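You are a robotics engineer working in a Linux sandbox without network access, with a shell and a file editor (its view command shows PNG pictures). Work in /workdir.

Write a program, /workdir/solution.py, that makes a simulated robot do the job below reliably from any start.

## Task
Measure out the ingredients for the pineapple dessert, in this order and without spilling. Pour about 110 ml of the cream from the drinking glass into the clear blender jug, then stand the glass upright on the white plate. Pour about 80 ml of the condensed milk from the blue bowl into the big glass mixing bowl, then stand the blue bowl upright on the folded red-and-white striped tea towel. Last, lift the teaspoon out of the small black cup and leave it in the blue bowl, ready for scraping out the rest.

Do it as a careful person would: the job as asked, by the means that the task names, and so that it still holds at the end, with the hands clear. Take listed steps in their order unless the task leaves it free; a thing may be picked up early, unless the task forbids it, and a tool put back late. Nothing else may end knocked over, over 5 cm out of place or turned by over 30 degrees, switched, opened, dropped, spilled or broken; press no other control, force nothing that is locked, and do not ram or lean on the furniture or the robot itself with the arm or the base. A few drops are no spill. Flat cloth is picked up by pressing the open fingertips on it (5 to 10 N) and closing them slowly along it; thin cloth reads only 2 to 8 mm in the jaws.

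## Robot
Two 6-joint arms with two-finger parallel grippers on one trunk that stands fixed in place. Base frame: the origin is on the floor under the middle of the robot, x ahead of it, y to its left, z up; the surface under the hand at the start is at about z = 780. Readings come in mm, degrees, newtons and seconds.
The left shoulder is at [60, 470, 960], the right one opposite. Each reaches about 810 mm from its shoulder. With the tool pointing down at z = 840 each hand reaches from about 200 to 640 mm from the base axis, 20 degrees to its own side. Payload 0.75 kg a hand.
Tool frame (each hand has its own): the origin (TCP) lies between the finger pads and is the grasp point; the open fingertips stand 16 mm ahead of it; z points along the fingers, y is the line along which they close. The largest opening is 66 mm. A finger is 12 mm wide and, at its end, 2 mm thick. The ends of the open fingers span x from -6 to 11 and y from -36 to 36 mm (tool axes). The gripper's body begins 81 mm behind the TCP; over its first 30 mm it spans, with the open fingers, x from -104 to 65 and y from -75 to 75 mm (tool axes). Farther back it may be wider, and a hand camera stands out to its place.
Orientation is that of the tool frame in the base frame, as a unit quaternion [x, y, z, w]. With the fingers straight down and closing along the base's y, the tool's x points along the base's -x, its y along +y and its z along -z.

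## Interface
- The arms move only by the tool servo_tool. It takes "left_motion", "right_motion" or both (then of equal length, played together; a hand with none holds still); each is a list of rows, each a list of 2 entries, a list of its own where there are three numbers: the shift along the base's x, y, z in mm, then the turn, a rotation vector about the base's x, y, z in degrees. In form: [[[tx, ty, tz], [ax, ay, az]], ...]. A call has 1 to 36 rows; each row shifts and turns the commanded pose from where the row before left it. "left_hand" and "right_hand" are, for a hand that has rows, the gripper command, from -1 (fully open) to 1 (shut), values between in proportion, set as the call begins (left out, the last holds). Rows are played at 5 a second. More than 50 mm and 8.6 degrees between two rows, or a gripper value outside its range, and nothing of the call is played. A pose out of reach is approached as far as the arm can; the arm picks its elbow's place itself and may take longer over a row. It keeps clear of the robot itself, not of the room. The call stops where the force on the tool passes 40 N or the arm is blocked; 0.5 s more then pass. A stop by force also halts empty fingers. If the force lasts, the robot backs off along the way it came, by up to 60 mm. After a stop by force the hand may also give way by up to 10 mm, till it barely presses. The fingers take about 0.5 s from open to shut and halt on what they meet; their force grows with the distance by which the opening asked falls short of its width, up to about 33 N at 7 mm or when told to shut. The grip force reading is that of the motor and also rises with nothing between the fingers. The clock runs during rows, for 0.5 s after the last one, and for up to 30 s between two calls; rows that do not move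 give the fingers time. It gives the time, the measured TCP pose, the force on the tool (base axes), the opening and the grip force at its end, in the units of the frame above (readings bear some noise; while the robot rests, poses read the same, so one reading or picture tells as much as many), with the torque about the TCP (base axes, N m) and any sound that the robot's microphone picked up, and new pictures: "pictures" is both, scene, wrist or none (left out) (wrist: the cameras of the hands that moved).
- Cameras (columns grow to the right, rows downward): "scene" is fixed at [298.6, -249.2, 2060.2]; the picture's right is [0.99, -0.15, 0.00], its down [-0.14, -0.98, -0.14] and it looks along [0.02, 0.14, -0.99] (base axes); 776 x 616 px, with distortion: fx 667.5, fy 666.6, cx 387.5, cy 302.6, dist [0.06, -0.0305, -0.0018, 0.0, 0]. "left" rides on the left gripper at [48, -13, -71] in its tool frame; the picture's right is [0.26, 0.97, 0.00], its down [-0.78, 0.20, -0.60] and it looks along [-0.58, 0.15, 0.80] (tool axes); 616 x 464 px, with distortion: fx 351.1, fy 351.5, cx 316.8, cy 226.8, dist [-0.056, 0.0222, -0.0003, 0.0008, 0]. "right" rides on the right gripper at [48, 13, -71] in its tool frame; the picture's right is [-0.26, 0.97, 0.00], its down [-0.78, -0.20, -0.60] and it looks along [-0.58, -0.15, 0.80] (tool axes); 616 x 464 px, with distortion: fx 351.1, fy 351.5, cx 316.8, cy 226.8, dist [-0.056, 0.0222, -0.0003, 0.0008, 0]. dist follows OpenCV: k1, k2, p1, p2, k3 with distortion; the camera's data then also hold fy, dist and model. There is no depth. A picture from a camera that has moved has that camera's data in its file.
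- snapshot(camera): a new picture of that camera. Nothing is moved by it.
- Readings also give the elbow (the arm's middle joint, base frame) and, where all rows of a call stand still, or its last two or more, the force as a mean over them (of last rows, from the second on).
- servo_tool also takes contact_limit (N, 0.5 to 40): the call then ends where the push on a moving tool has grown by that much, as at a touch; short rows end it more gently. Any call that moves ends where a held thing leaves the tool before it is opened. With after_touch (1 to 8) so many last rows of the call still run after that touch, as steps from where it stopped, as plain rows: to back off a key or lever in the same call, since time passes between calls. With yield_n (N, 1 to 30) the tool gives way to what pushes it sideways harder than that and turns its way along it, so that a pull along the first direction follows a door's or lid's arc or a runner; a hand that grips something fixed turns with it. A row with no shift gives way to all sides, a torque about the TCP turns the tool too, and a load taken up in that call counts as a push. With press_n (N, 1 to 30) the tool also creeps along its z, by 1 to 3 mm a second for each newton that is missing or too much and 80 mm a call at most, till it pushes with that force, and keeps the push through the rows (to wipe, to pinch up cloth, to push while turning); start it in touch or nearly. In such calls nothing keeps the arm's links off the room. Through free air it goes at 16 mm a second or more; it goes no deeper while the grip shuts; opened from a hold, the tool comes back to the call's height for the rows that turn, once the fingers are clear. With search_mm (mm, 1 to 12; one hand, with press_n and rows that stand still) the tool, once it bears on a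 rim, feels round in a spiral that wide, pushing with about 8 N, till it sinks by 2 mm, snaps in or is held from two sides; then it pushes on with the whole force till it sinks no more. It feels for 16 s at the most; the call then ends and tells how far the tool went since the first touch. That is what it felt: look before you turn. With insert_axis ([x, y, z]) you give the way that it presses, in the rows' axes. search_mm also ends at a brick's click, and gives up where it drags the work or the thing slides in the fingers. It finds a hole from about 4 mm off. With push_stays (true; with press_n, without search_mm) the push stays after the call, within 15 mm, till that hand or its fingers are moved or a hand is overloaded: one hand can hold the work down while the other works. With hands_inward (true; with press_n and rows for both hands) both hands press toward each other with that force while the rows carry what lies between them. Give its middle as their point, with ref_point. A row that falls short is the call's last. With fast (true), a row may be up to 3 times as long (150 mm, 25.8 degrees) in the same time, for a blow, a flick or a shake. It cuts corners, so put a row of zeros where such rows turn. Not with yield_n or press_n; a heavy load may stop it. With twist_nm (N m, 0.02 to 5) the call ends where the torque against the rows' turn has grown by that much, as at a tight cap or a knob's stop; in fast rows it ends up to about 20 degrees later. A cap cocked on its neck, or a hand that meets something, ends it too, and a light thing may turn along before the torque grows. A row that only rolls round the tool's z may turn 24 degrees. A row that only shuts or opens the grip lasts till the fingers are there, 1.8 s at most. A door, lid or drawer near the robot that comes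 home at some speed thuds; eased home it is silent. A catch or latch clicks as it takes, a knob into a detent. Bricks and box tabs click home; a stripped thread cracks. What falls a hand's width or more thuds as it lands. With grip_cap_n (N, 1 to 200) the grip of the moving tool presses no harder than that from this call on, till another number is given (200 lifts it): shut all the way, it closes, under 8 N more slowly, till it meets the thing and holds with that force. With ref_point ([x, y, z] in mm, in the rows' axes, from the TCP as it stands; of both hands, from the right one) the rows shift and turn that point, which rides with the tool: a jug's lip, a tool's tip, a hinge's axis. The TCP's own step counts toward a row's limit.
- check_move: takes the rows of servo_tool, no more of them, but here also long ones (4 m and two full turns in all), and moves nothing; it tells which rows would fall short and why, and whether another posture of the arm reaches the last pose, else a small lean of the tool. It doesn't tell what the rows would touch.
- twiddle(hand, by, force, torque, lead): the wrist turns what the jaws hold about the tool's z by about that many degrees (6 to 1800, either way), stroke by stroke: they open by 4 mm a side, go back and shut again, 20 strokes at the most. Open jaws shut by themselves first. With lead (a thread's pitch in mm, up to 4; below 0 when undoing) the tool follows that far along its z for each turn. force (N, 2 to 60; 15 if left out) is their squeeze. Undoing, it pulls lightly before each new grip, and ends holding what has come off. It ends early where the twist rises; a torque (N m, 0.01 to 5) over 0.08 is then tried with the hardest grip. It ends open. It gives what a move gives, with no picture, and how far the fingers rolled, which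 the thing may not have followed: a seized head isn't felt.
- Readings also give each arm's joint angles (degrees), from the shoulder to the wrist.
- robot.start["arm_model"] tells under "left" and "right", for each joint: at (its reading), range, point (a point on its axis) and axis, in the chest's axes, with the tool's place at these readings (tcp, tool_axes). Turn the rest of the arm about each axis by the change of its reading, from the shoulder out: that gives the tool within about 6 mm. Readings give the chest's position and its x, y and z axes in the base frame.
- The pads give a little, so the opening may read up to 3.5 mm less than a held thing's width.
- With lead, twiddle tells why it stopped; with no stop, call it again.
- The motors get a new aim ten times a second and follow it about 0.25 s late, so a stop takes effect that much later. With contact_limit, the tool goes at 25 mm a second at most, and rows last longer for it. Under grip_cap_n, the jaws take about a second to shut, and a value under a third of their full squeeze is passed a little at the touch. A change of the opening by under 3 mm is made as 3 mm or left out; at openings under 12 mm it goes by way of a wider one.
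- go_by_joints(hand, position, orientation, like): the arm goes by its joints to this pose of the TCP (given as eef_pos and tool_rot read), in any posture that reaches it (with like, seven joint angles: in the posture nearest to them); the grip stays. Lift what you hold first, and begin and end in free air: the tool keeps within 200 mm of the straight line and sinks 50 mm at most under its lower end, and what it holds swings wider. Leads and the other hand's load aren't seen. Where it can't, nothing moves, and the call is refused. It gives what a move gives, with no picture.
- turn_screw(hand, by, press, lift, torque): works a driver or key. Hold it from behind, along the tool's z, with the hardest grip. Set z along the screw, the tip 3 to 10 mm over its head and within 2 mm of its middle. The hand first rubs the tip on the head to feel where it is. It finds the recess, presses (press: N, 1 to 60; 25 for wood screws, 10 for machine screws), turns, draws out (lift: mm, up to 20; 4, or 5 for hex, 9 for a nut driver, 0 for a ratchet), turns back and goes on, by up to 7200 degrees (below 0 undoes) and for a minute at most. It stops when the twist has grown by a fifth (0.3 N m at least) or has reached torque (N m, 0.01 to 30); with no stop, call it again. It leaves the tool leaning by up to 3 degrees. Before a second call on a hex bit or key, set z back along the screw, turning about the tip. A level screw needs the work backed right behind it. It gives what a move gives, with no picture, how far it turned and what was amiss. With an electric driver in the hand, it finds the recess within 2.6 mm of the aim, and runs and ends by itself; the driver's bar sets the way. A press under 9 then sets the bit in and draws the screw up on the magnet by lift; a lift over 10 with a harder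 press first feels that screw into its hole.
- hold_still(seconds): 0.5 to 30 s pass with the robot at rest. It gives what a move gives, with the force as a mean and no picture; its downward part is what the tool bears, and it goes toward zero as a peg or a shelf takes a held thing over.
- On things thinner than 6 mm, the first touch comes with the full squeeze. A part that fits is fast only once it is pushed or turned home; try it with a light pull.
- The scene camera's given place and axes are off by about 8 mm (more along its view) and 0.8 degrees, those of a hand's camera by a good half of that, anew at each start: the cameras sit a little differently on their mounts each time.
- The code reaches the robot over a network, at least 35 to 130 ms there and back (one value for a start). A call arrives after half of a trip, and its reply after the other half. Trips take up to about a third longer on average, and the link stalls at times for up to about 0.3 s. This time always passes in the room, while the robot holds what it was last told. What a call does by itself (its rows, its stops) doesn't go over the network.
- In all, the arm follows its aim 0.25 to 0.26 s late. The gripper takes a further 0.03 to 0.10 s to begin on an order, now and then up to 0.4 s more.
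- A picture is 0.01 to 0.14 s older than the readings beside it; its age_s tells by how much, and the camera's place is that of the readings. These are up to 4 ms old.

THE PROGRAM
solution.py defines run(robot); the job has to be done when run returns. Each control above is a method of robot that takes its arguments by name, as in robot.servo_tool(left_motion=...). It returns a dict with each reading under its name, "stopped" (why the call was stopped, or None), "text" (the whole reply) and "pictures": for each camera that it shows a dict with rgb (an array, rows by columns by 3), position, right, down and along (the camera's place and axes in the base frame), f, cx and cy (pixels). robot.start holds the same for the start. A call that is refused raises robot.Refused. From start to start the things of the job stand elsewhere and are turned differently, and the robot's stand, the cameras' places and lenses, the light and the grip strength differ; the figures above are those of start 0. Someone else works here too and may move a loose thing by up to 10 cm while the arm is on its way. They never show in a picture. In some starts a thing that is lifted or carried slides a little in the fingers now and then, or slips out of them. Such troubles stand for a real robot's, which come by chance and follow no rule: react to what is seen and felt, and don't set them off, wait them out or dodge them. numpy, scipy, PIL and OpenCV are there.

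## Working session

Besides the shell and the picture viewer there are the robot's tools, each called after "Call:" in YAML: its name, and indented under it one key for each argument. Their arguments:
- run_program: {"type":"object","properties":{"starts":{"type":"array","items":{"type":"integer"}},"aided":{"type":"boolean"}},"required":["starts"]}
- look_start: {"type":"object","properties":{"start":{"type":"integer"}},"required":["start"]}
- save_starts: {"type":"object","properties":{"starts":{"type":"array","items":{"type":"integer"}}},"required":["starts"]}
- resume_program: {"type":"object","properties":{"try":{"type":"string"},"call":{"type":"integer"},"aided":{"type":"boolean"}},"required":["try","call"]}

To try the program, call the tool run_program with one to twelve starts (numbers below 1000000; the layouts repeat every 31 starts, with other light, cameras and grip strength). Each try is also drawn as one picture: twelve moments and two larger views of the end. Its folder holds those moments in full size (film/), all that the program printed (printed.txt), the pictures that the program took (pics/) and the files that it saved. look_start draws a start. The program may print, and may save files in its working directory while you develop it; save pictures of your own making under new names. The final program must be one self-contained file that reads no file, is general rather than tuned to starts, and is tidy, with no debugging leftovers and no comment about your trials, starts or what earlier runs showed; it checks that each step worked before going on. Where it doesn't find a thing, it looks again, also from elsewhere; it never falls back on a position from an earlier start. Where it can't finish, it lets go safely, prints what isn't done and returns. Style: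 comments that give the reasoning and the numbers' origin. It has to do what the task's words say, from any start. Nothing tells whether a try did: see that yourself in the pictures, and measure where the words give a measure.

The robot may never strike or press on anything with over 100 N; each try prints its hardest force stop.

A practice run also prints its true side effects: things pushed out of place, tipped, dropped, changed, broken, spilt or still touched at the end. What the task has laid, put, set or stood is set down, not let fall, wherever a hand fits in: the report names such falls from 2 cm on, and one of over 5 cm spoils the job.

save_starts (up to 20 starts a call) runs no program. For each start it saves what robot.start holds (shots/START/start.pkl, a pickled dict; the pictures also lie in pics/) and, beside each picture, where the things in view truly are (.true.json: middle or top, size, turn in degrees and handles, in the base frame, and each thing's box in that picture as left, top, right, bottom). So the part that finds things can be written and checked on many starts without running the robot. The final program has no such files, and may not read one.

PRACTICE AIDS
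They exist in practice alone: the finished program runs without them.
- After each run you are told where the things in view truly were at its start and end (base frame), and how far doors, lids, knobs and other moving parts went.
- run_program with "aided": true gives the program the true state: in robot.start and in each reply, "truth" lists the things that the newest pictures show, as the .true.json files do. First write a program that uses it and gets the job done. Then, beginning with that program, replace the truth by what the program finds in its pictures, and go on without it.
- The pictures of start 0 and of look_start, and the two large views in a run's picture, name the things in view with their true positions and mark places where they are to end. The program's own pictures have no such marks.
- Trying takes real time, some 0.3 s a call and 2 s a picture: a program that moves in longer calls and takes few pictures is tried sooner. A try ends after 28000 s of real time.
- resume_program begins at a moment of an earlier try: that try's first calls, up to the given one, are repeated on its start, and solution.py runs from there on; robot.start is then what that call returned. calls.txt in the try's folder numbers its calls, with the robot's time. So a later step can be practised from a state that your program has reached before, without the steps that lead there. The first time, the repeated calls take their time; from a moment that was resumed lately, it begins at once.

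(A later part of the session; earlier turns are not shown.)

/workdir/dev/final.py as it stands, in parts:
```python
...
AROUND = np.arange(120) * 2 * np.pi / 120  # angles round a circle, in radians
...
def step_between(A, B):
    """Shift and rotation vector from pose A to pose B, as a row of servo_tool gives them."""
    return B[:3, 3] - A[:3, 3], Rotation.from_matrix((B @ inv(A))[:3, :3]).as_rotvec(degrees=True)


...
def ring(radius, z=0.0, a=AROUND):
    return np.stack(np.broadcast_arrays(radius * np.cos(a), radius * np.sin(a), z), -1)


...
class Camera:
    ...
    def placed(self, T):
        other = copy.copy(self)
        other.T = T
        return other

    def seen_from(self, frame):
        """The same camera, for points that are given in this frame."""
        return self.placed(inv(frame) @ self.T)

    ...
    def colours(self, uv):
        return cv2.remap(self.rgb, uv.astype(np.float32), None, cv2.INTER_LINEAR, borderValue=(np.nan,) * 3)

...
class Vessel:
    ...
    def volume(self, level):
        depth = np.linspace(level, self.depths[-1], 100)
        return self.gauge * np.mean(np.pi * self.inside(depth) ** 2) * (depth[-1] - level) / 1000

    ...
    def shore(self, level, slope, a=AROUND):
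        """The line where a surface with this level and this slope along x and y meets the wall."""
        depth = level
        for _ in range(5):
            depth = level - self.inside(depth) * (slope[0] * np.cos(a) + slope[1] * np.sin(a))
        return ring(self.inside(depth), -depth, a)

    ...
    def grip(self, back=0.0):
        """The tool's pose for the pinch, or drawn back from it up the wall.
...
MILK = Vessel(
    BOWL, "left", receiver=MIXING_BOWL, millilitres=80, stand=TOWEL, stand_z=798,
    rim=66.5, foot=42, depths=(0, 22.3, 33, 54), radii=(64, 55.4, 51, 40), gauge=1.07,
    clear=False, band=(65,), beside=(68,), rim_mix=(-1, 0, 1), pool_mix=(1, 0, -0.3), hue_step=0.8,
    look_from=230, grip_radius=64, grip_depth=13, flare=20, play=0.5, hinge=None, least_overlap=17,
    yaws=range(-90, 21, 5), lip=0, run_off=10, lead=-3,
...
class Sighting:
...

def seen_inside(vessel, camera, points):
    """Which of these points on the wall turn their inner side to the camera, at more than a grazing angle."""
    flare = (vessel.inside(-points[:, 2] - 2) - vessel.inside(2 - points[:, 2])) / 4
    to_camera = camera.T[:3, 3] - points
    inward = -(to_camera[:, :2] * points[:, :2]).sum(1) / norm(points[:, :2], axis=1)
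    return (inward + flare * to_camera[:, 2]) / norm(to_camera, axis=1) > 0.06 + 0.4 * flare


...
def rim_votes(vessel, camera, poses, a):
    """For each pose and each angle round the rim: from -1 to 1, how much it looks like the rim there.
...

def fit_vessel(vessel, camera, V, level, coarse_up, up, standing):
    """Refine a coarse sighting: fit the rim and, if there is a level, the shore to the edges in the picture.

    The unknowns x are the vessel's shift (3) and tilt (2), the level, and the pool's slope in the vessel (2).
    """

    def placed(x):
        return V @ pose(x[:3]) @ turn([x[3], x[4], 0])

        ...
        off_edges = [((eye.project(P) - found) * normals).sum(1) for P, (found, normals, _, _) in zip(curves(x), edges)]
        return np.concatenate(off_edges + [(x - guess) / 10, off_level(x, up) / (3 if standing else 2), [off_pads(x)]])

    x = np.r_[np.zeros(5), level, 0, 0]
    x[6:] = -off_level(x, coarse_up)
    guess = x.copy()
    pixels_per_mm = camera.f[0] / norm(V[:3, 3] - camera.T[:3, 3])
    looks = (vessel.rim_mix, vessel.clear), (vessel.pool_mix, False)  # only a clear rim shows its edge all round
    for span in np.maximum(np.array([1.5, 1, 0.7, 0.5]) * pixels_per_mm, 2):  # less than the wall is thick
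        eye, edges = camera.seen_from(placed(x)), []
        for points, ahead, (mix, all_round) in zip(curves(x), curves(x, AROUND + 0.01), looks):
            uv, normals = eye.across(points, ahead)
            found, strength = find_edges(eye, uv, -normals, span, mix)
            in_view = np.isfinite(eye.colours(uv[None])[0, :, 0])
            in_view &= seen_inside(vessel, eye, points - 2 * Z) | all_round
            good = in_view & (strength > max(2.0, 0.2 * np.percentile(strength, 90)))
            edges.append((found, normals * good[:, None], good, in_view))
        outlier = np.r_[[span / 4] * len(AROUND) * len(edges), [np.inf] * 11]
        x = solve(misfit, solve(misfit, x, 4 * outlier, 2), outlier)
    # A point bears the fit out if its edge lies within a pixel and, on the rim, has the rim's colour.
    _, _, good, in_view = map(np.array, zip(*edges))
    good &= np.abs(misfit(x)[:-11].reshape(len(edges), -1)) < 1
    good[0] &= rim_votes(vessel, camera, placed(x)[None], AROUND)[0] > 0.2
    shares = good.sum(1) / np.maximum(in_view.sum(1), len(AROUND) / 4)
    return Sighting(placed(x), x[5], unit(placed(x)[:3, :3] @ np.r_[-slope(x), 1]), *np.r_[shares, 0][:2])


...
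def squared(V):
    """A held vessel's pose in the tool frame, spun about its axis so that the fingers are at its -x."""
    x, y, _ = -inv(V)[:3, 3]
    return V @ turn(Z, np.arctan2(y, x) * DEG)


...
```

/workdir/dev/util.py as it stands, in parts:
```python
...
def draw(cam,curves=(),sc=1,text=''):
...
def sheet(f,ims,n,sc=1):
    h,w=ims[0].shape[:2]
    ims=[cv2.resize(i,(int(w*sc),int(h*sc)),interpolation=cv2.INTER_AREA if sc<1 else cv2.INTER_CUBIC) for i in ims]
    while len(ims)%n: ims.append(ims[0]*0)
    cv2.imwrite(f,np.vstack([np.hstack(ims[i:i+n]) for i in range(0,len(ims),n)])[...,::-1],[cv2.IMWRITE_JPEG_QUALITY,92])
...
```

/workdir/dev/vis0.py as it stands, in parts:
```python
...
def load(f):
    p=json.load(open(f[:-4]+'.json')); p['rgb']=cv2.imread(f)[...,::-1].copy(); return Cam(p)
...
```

```bash
cd /workdir/dev; cat t48.py; echo ------; cat held_bowl.py; echo -----; cat util.py; echo ----; cat hooks.py; cat build2.sh; ls ../runs | tail -20
```

```text
import util
from util import *
from multiprocessing import Pool
if len(sys.argv)>1: exec(open(sys.argv[1]).read(),util.__dict__)
D=pickle.load(open('held_bowl.pkl','rb'))
def one(j):
    e=D[j]; c=copy.copy(e['cam']); c.rgb=c.rgb.astype(np.float32)
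    lv=(e['first']-4,min(e['first']+45,51) if e['tipped'] else e['first']+4)
    s=util.sight_vessel(MILK,c,e['V0'],e['up'],False,lv); return s.level,s.rim_share,s.pool_share,s.rim_seen and s.pool_seen,s.V
t=time.time()
with Pool() as P: R=P.map(one,range(len(D)))
G={}; E=[]
for e,r in zip(D,R):
    ref=e['true'] if e['true'] is not None else e['old']['level']; err=MILK.volume(r[0])-MILK.volume(ref)
    G.setdefault(e['k'],[]).append((err,r[1],r[3],e['true'] is not None))
    if e['true'] is not None and r[3]: E.append(err)
for k,v in G.items():
    if any(abs(x[0]+3*x[3])>6 or x[1]<.7 for x in v): print(k[2:],*['%s%+.0f(%.0f)%s'%('' if x[3] else '~',x[0],100*x[1],'' if x[2] else '!') for x in v])
print('n',len(E),'mean %.1f sd %.1f max %.0f min %.0f'%(np.mean(E),np.std(E),max(E),min(E)),'unseen',sum(not r[3] for r in R),'time %.0f'%(time.time()-t))
pickle.dump(R,open('t48.pkl','wb'))
------
from util import *
# collect the held-bowl pictures with the level that the nearest standing reading gives
D=[]
for d in sorted(glob.glob('/workdir/runs/02[346]_*')+glob.glob('/workdir/runs/031_*')):
    k=d.split('/')[-1]
    LOG,NOTES=pickle.load(open(d+'/log.pkl','rb'))
    S=[s for s in shots(k) if s.side=='left']
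    tips=[i+1 for i,e in enumerate(LOG) if 'tip' in e['where'] and 'left_motion' in e['kw']]
    st=[(s.i,a[0]['level']) for s in S for n,a in s.notes if n=='standing' and a[0]['level'] and a[0]['pool_share']>.8 and a[0]['rim_share']>.8]
    prevV=None
    for s in S:
        for n,a in s.notes:
            if n=='standing': prevV=inv(MILK.grip())
            if n=='held':
                same=[l for i,l in st if not any(min(i,s.i)<t<max(i,s.i) for t in tips)]
                D.append(dict(k=k,i=s.i,cam=camof(s),V0=prevV,up=s.T[2,:3],old=a[0],true=np.median(same) if same else None,first=st[0][1],tipped=any(t<s.i for t in tips)))
                if a[0]['rim_share']>.42 and a[0]['pool_share']>.55: prevV=squared(a[0]['V'])
for e in D: e['cam'].rgb=e['cam'].rgb.astype(np.float16)
pickle.dump(D,open('held_bowl.pkl','wb')); print(len(D))
-----
import glob,pickle,json,sys,time
exec(open('/workdir/dev/final.py').read())
np.set_printoptions(precision=1,suppress=True,linewidth=220)
def log(*a): pass
def rundir(k): return sorted(glob.glob(f'/workdir/runs/{k}*' if '_' not in k else f'/workdir/runs/{k}'))[0]
def unpic(p): return dict(p,rgb=cv2.imdecode(p['rgb'],1))
class Shot: pass
def shots(k):
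    LOG,NOTES=pickle.load(open(rundir(k)+'/log.pkl','rb')); st=LOG[0]['reply']
    M={s:fit_mount(s,Camera(unpic(st['pictures'][s])),st[s+'_width']) for s in('left','right')}; out=[]; last=st
    for i,e in enumerate(LOG):
        r=e['reply']
        if 'time_s' in r: last=r
        for c,p in r['pictures'].items():
            s=Shot(); s.i=i+1; s.side=c; s.where=e['where']; s.pic=p; s.t=last['time_s']; s.last=last; s.truth={t['name']:t for t in r.get('truth',[])}
            s.notes=[n[1:] for n in NOTES if n[0]==i+1]
            if c!='scene':
                s.T=pose(last[c+'_eef_pos'],Rotation.from_quat(last[c+'_tool_rot']).as_matrix()); s.width=last[c+'_width']; s.M=M[c]
            out.append(s)
    return out
def camof(s,hide=True):
    c=Camera(unpic(s.pic))
    if s.side=='scene': return c
    c=c.placed(s.M)
    if hide: c.hide(finger_outlines(c,s.width))
    return c
def draw(cam,curves=(),sc=1,text=''):
    im=cv2.resize(np.nan_to_num(cam.rgb,nan=60).astype(np.uint8),None,fx=sc,fy=sc,interpolation=cv2.INTER_CUBIC)
    cols=[(255,0,0),(0,255,0),(255,0,255),(255,255,0),(0,0,255)]
    for i,c in enumerate(curves):
        uv=cam.project(c) if c.shape[-1]==3 else c
        for u,v in uv:
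            if np.isfinite(u) and abs(u)<5000 and abs(v)<5000: cv2.circle(im,(int(round((u+.5)*sc-.5)),int(round((v+.5)*sc-.5))),1,cols[i%5],-1)
    cv2.putText(im,text,(5,im.shape[0]-10),0,.7,(255,255,0),2)
    return im
def sheet(f,ims,n,sc=1):
    h,w=ims[0].shape[:2]
    ims=[cv2.resize(i,(int(w*sc),int(h*sc)),interpolation=cv2.INTER_AREA if sc<1 else cv2.INTER_CUBIC) for i in ims]
    while len(ims)%n: ims.append(ims[0]*0)
    cv2.imwrite(f,np.vstack([np.hstack(ims[i:i+n]) for i in range(0,len(ims),n)])[...,::-1],[cv2.IMWRITE_JPEG_QUALITY,92])
def overlay(s,v,d,hide=False,sc=1):
    c=camof(s,hide).seen_from(d['V']); u=d['up']@d['V'][:3,:3]
    return draw(c,[ring(v.rim,0,AROUND[::2])]+([v.shore(d['level'],-u[:2]/u[2],AROUND[::2])] if d['level'] else []),sc,'#%d %.1f'%(s.i,d['level']))
----
def _wrap():
    g=globals()
    def where(n=2): return _sys._getframe(n).f_code.co_name
    sv=g['sight_vessel']
    def sight_vessel(vessel,camera,V,up,standing,levels=None):
        seen=sv(vessel,camera,V,up,standing,levels)
        if standing: log('standing',seen,vessel.volume(seen.level))
        else: log('held',seen,vessel.volume(seen.level),-apply(inv(seen.V),16*Z)[2])
        return seen
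    g['sight_vessel']=sight_vessel
    bo=g['best_of']
    def best_of(options,merit_of,purpose,needed=3):
        o=bo(options,merit_of,purpose,needed); log('best',purpose,merit_of(o),o if np.ndim(o)<2 else ''); return o
    g['best_of']=best_of
    m=g['match']
    def match(camera,pattern,centre,reach,in_view):
        p,s=m(camera,pattern,centre,reach,in_view)
        if where(3)=='spot': log('spot',_sys._getframe(2).f_locals['thing'].name,p,s,where(4))
        return p,s
    g['match']=match
    fs=g['find_spoon']
    def find_spoon(*a):
        s,S=fs(*a); log('spoon',s,S[:3,3],-S[:3,2]*DEG); return s,S
    g['find_spoon']=find_spoon
    tip=Portion.tip
    def tip2(s,yaw,tilt):
        log('before',s.short,'lead',s.lead); r=tip(s,yaw,tilt); s._r=(r,s.short); return r
    Portion.tip=tip2
    ch=Portion.check_hold
    def check_hold(s):
        lev=ch(s)
        if s.tipped and where()=='pour':
            sh=s.vessel.volume(lev)-s.keep; log('stage',s._r[0],'poured',s._r[1]-sh,'short',sh,'lead',s.vessel.tilt_keeping(s.vessel.volume(lev))-s._r[0])
        return lev
    Portion.check_hold=check_hold
    ts=Portion.take_stock
    def take_stock(s):
        a=None if s.keep is None else s.short; ts(s)
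        if a is not None: log('RESULT',s.thing.name,s.vessel.millilitres-a,s.vessel.millilitres-s.short)
    Portion.take_stock=take_stock
_wrap()
def _wrap2():
    ro=Portion.rocked
    def rocked(s,o):
        T=ro(s,o)
        if s.vessel.hinge is not None: log('rock',step_between(s.in_hand,T)[1]@np.array(s.vessel.hinge),'tilt',angle((s.hand.at@T)[:3,2],Z),'SAME' if T is o else '')
        return T
    Portion.rocked=rocked
_wrap2()
#!/bin/bash
cd /workdir/dev; cat final.py src/z_dbg.py hooks.py > ../solution.py; python3 -c "import ast;ast.parse(open('../solution.py').read())"
026_start76
026_start81
026_start82
026_start83
027_start70
028_start70
029_start70
030_start70
031_start100
031_start105
031_start109
031_start85
031_start86
031_start87
031_start88
031_start89
031_start90
031_start91
031_start94
031_start96
```

```bash
cd /workdir/dev; python3 t48.py; cat > t49.py <<'E'
import util
from util import *
D=pickle.load(open('held_bowl.pkl','rb')); R=pickle.load(open('t48.pkl','rb'))
ims=[]
for e,r in zip(D,R):
    ref=e['true'] if e['true'] is not None else e['old']['level']; err=MILK.volume(r[0])-MILK.volume(ref)
    if (abs(err+3)>8 or not r[3]) and len(ims)<12 and sum(1 for x in ims if x[0]==e['k'])<2:
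        c=copy.copy(e['cam']); c.rgb=c.rgb.astype(np.float32); c=c.seen_from(r[4])
        ims.append((e['k'],draw(c,[ring(MILK.rim,0),MILK.shore(r[0],(0,0))],1,'%s %+.0f %.2f %.2f'%(e['k'],err,r[1],r[2]))))
sheet('s.jpg',[i for k,i in ims],3,1)
E
python3 t49.py
```

```text
3_start40 -1(96) -4(100) ~-0(100) ~+0(100) ~-0(100) -8(50) -4(60)
3_start44 +1(98) -1(100) -2(100) +8(100) +5(100) -2(98) -3(100) ~+1(100) ~+1(100) -1(100) +4(100)
3_start49 -3(88) -3(100) ~-0(100) ~-0(100) -2(100) +4(100)
3_start53 +24(49) -7(63) ~+2(63) ~+1(57) -3(53) +16(50)
4_start64 +22(58) -8(73) ~+2(70) ~+2(73) -5(70) +18(59)
1_start105 +4(50) +28(57) ~-17(50) ~+2(47) +20(47) -1(43)
1_start109 -9(23)! +14(23)! -8(27)! +26(23)! -5(47) +24(40)! -7(43) +26(27)! -3(33)! -2(33)! -4(33)! -4(30)! -4(33)! -4(33)! -4(37)! -4(57)
1_start85 +15(78) -6(89) ~+0(84) ~+0(91) -4(91) -2(90) -3(76) -2(87) -2(86) -3(85) -2(87) -3(85) -3(84) -3(85) -4(76) -3(80) -1(87) -2(89) +1(83) -2(86)
1_start86 +14(74) -5(88) ~+1(73) -3(77) -2(73)
1_start90 -6(71) -7(70) ~-3(77) -5(67) -4(73)
1_start96 +12(56) +9(55) ~-0(70) -2(40)! -2(50) +1(70)
n 158 mean -1.8 sd 5.8 max 28 min -8 unseen 14 time 43
```

View /workdir/dev/s.jpg

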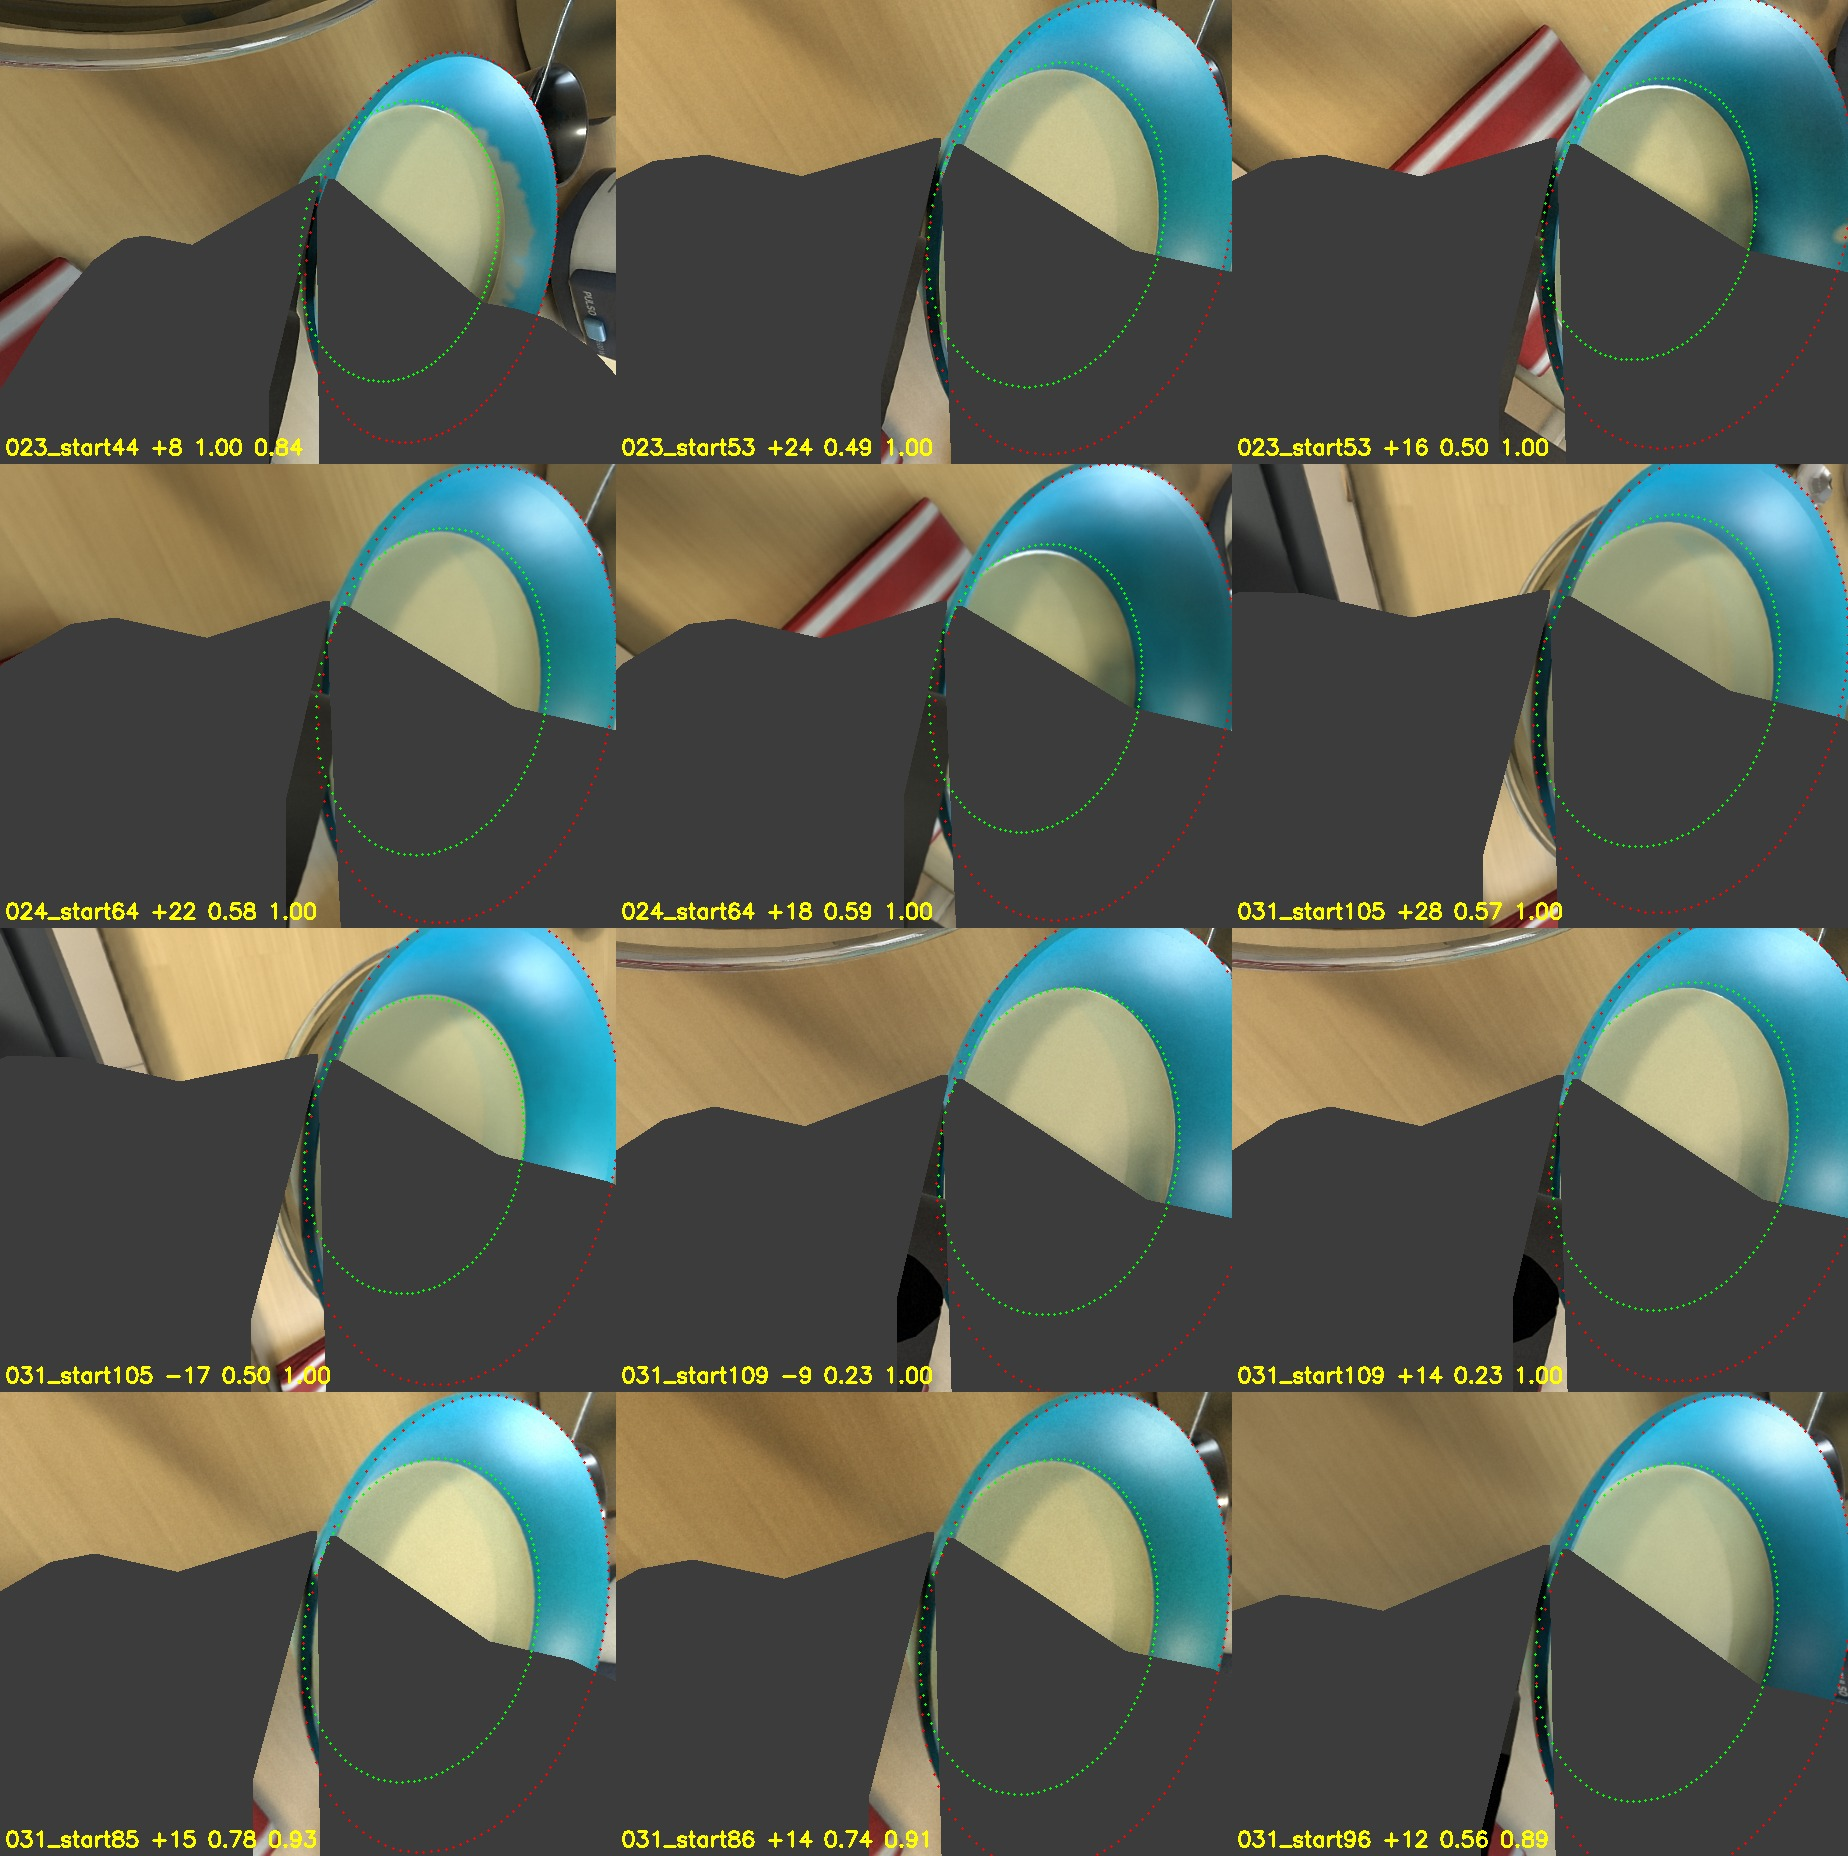

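```bash
cd /workdir/dev; cat > t50.py <<'E'
import util
from util import *
D=pickle.load(open('held_bowl.pkl','rb')); R=pickle.load(open('t48.pkl','rb'))
ims=[]
for k,js in (('031_start85',(0,4)),('031_start109',(1,11)),('023_start44',(0,3))):
  L=[(e,r) for e,r in zip(D,R) if e['k']==k]
  for j in js:
    e,r=L[j]
    ref=e['true'] if e['true'] is not None else e['old']['level']; err=MILK.volume(r[0])-MILK.volume(ref)
    c=copy.copy(e['cam']); c.rgb=c.rgb.astype(np.float32); c=c.seen_from(r[4])
    P=ring(MILK.rim,0); m=seen_inside(MILK,c,P-2*Z)
    im=draw(c,[P[m],P[~m],ring(64,0)],2,'')[:500,560:]
    im=np.ascontiguousarray(im); cv2.putText(im,'%s %+.0f %.2f %.2f'%(e['k'],err,r[1],r[2]),(5,480),0,.7,(255,255,0),2)
    ims.append(im)
    print(k,step_between(e['V0'],r[4]), 'eye',c.T[:3,3], 'rel grip',step_between(inv(MILK.grip()),squared(r[4])))
sheet('s.jpg',ims,2,1)
E
python3 t50.py
```

```text
031_start85 (array([-0.5, -0.8,  0.7]), array([ 2.1,  2.4, -1. ])) eye [-99.8   2.9  62.2] rel grip (array([-0.5, -0.8,  0.7]), array([0.8, 1.5, 0.9]))
031_start85 (array([0.2, 0.2, 0.4]), array([ 0.7,  0.7, -1.4])) eye [-99.3   2.5  66.9] rel grip (array([ 1.3, -0.3,  4.4]), array([ 1.3,  2.2, -2.7]))
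031_start109 (array([2.7, 0.3, 5.9]), array([-1.9,  4.1, -1.7])) eye [-98.5  -1.2  63.7] rel grip (array([2.7, 0.3, 5.9]), array([ 0.2,  5.4, -4.9]))
031_start109 (array([ 0.1, -0.2,  1.9]), array([ 1.4,  3.9, -2.1])) eye [-99.7   9.5  60.3] rel grip (array([ 1.6, -0.6,  5.5]), array([ 1.5,  5.3, -2.8]))
023_start44 (array([-3. , -2.3,  8.1]), array([4.9, 2. , 1.1])) eye [-109.7    8.    65. ] rel grip (array([-3. , -2.3,  8.1]), array([4.7, 1.9, 1.3]))
023_start44 (array([-4.6, -2.2, 14.4]), array([ 3.2, -0.3,  3. ])) eye [-112.2   -1.9   71.1] rel grip (array([-4.6, -2.2, 14.4]), array([ 5.8,  1.5, -0.6]))
```

View /workdir/dev/s.jpg

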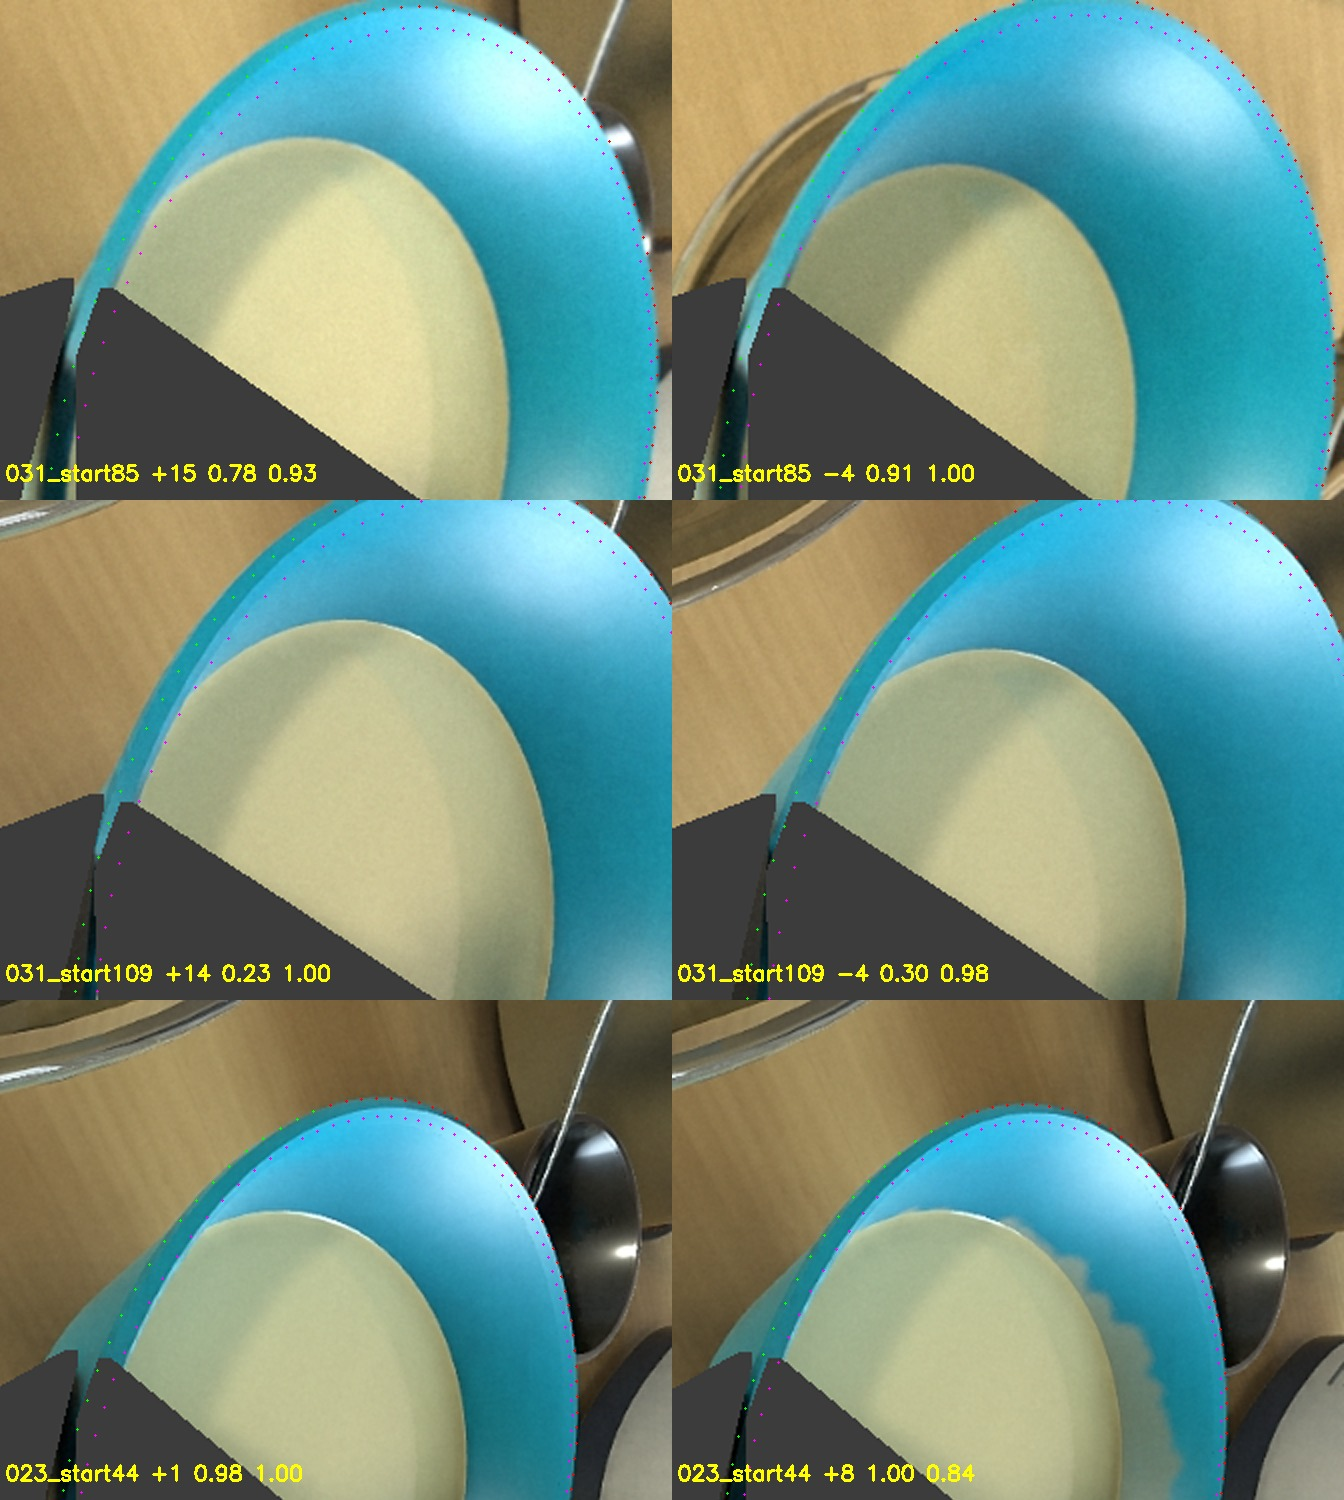

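```bash
cd /workdir/dev; cat > mkp.py <<'E'
import sys,re
src=open('final.py').read()
def fn(name):
    m=re.search(r'^def %s\(.*?(?=^\S)'%name,src+'\nX',re.S|re.M); 
    i=src.index('def %s('%name); j=src.index('\n\n\n',i); return src[i:j]+'\n'
def patch(out,names,reps):
    s='\n\n'.join(fn(n) for n in names)
    for a,b in reps:
        assert s.count(a)==1,(a,s.count(a)); s=s.replace(a,b)
    open(out,'w').write(s)
E
cat > v1.py <<'E'
from mkp import *
thr,spans,minv=sys.argv[1:4]
patch('p1.py',['seen_inside','fit_vessel'],[
 ('def seen_inside(vessel, camera, points):','def seen_inside(vessel, camera, points, rim=False):'),
 ('> 0.06 + 0.4 * flare','> (%s if rim and not vessel.clear else 0.06 + 0.4 * flare)'%thr),
 ('seen_inside(vessel, eye, points - 2 * Z)','seen_inside(vessel, eye, points - 2 * Z, not edges)'),
 ('np.array([1.5, 1, 0.7, 0.5])','np.array(%s)'%spans),
 ('len(AROUND) / 4','%s'%minv)])
E
for a in "-0.03 [1.5,1,0.7,0.5] 20" "-0.03 [3,2,1,0.5] 20" "0.03 [3,2,1,0.5] 20"; do echo "== $a"; python3 v1.py $a; python3 t48.py p1.py; done
```

```text
== -0.03 [1.5,1,0.7,0.5] 20
3_start40 -1(93) -4(96) ~+1(98) ~+2(98) ~+1(97) +8(33)! -1(74)
3_start44 +1(95) +0(98) -1(98) +8(98) +4(98) -1(95) -1(98) ~+3(98) ~+3(95) +1(97) +5(94)
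3_start49 -2(85) -2(97) ~+1(98) ~+1(97) -1(98) +5(97)
3_start53 +28(45) +12(48) ~+19(49) ~+5(83) +1(82) +19(51)
4_start64 +22(58) -8(67) ~+7(68) ~+2(73) -5(75) +22(63)
4_start73 +14(79) -3(95) ~+3(97) -2(97) +0(95)
4_start76 -0(93) -2(93) ~+0(86) ~+0(98) +8(85) -1(98)
4_start77 +17(79) -3(95) ~+3(98) ~+2(97) -1(97) +1(97)
6_start83 -3(91) -4(91) ~+2(93) ~+10(63) -1(88) +1(86)
1_start105 -3(76) +29(53) ~-21(82) ~+5(56) +0(83) +21(49)
1_start109 -7(48) +27(32)! -5(58) +27(37)! -4(65) -4(69) +11(39)! +16(35)! -2(64) -1(67) -3(67) -3(59) -2(63) -3(65) -2(62) -2(72)
1_start86 +12(70) -4(89) ~+2(76) -1(76) +0(80)
1_start96 +8(62) -2(80) ~+2(80) +2(78) +4(75) +5(76)
n 167 mean -0.2 sd 5.8 max 29 min -8 unseen 5 time 42
== -0.03 [3,2,1,0.5] 20
3_start44 +1(95) +0(98) -1(98) +8(98) +4(98) -1(95) -1(98) ~+3(98) ~+3(95) +1(97) +5(98)
3_start49 -2(85) -2(97) ~+1(98) ~+1(97) -1(98) +5(97)
4_start64 -2(72) -3(66) ~+7(67) ~+2(68) -1(73) -2(74)
1_start105 -4(71) -1(71) ~-21(80) ~-17(78) +0(81) +3(82)
1_start109 -4(54) -6(52) -5(58) -3(64) -4(65) -4(69) -4(59) -2(64) -2(64) -1(67) -3(67) -2(47) -2(63) -3(63) -2(62) -2(75)
1_start96 -2(76) -2(77) ~+2(78) +2(78) +4(73) +5(76)
n 172 mean -1.5 sd 2.2 max 8 min -6 unseen 0 time 46
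== 0.03 [3,2,1,0.5] 20
3_start44 +1(98) -0(100) -2(100) +8(100) +5(100) -1(95) -1(98) ~+3(98) ~+2(95) -1(98) +4(97)
3_start49 -3(89) -2(96) ~+0(96) ~+1(98) -1(98) +5(98)
1_start105 -4(71) -2(75) ~-22(76) ~-18(81) -0(83) +3(77)
1_start109 -8(60) -8(65) -8(70) -5(71) -5(74) -5(79) -5(73) -2(70) -1(70) -2(73) -3(73) -4(64) -3(73) -3(76) -3(71) -2(72)
1_start96 -2(78) -2(79) ~+2(79) +2(73) +3(78) +5(78)
n 172 mean -2.0 sd 2.5 max 8 min -8 unseen 0 time 44
```

```bash
cd /workdir/dev; cat > v1.py <<'E'
from mkp import *
thr,spans,minv=sys.argv[1:4]
patch('p1.py',['seen_inside','fit_vessel'],[
 ('def seen_inside(vessel, camera, points):','def seen_inside(vessel, camera, points, rim=False):'),
 ('> 0.06 + 0.4 * flare','> (%s if rim and not vessel.clear else 0.06 + 0.4 * flare)'%thr),
 ('seen_inside(vessel, eye, points - 2 * Z)','seen_inside(vessel, eye, points - 2 * Z, not edges)'),
 ('np.array([1.5, 1, 0.7, 0.5])','np.array(%s)'%spans),
 ('np.isfinite(eye.colours(uv[None])[0, :, 0])','np.isfinite(eye.colours(np.stack([uv - 4 * normals, uv + 4 * normals]))).all((0, 2))'),
 ('good[0] &= rim_votes(vessel, camera, placed(x)[None], AROUND)[0] > 0.2','good[0] &= ~(rim_votes(vessel, camera, placed(x)[None], AROUND)[0] < 0.2)'),
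 ('len(AROUND) / 4','%s'%minv)])
E
for a in "0.21 [4,2,1,0.5] 20" "0.0 [4,2,1,0.5] 20" "-0.03 [4,2,1,0.5] 20" "-0.06 [4,2,1,0.5] 20" "-0.03 [6,3,1.5,0.8,0.5] 20"; do echo "== $a"; python3 v1.py $a; python3 t48.py p1.py; done
```

```text
== 0.21 [4,2,1,0.5] 20
3_start40 +44(96)! -4(100) ~-0(100) ~+0(100) ~-0(100) -6(95) -4(95)
3_start44 +1(98) -1(100) -2(100) +8(100) +5(100) -2(98) -3(100) ~+1(100) ~+1(100) -1(100) +4(100)
3_start49 -3(87) -3(100) ~-0(100) ~-0(100) -2(100) +4(100)
1_start105 +5(75) +7(75) ~-24(75) ~-10(70) -2(70) -1(70)
1_start109 -10(40)! -8(35)! -8(40)! -7(50) -5(70) -7(70) -6(70) -3(55) -4(55) +31(40)! +16(45) -4(55) -4(50) +16(40)! -4(55) -4(85)
1_start96 -4(100) -4(100) ~-0(95) +0(65) -1(70) +1(100)
n 166 mean -3.0 sd 2.9 max 16 min -8 unseen 6 time 43
== 0.0 [4,2,1,0.5] 20
3_start40 +44(96)! -4(100) ~+1(100) ~+2(100) ~+1(100) -3(97) -1(97)
3_start44 +1(98) -0(100) -1(100) +8(100) +4(100) -1(98) -1(100) ~+3(100) ~+3(100) +1(97) +5(100)
3_start49 -2(89) -2(100) ~+1(100) ~+1(100) -1(100) +5(100)
4_start64 -3(97) -8(93) ~+7(90) ~+2(93) -5(93) -2(96)
1_start105 -3(92) -2(92) ~-22(96) ~-17(100) +0(96) +3(96)
1_start96 -2(97) -2(100) ~+2(100) +2(100) +4(100) +5(100)
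n 171 mean -1.7 sd 2.4 max 8 min -8 unseen 1 time 41
== -0.03 [4,2,1,0.5] 20
3_start40 +44(96)! -4(100) ~+1(100) ~+2(100) ~+1(100) -2(94) -1(92)
3_start44 +1(98) -0(100) -1(100) +8(100) +4(100) -1(98) -1(100) ~+3(100) ~+3(98) +1(98) +5(100)
3_start49 -2(88) -2(100) ~+1(100) ~+1(98) -2(100) +5(100)
4_start64 -2(94) -3(91) ~+7(88) ~+3(88) -5(84) -2(90)
1_start105 -3(93) -1(90) ~-21(97) ~-17(97) +0(96) +3(96)
1_start109 -6(62) -6(60) -6(73) -5(77) -4(80) -5(84) -4(81) -2(83) -2(83) -1(82) -3(83) -3(77) -2(77) -2(82) -2(74) -2(93)
1_start96 -2(95) -2(97) ~+2(97) +2(100) +4(89) +5(94)
n 171 mean -1.6 sd 2.3 max 8 min -6 unseen 1 time 42
== -0.06 [4,2,1,0.5] 20
3_start40 +44(97)! -4(100) ~+1(97) ~+2(98) ~+1(98) -2(94) -1(92)
3_start44 +1(98) +0(100) -1(98) +8(100) +4(98) -1(95) -1(98) ~+3(97) ~+3(97) +1(98) +5(94)
3_start49 -3(86) -2(100) ~+1(97) ~+1(94) -1(95) +5(98)
4_start64 -2(83) -3(86) ~+7(89) ~+3(80) -0(86) -2(85)
1_start105 -2(87) -1(84) ~-21(91) ~-17(93) +0(90) +3(90)
1_start109 -6(60) -12(60) -6(59) -4(69) -3(73) -4(79) -3(79) -1(74) -2(74) -0(77) -2(71) -2(73) -1(72) -2(72) -2(72) -1(87)
1_start96 -2(92) -2(95) ~+2(94) +2(93) +5(90) +6(97)
n 171 mean -1.5 sd 2.3 max 8 min -12 unseen 1 time 43
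== -0.03 [6,3,1.5,0.8,0.5] 20
3_start40 +44(96)! -4(100) ~+1(100) ~+2(100) ~+1(100) -3(94) -1(92)
3_start44 +1(98) -0(100) -1(100) +8(100) +4(100) -1(98) -1(100) ~+3(100) ~+3(98) +1(98) +5(100)
3_start49 -2(88) -2(100) ~+1(100) ~+1(98) -1(100) +5(100)
4_start64 -2(94) -3(91) ~+7(91) ~+2(88) -5(84) -2(90)
1_start105 -3(93) -1(89) ~-21(96) ~-17(97) +0(96) +3(96)
1_start109 -6(65) -5(62) -6(73) -5(77) -4(80) -6(80) -4(81) -2(83) -2(83) -1(78) -3(78) -3(77) -2(77) -2(82) -2(74) -2(93)
1_start96 -2(95) -2(97) ~+2(97) +2(100) +4(89) +5(94)
n 171 mean -1.6 sd 2.3 max 8 min -8 unseen 1 time 44
```

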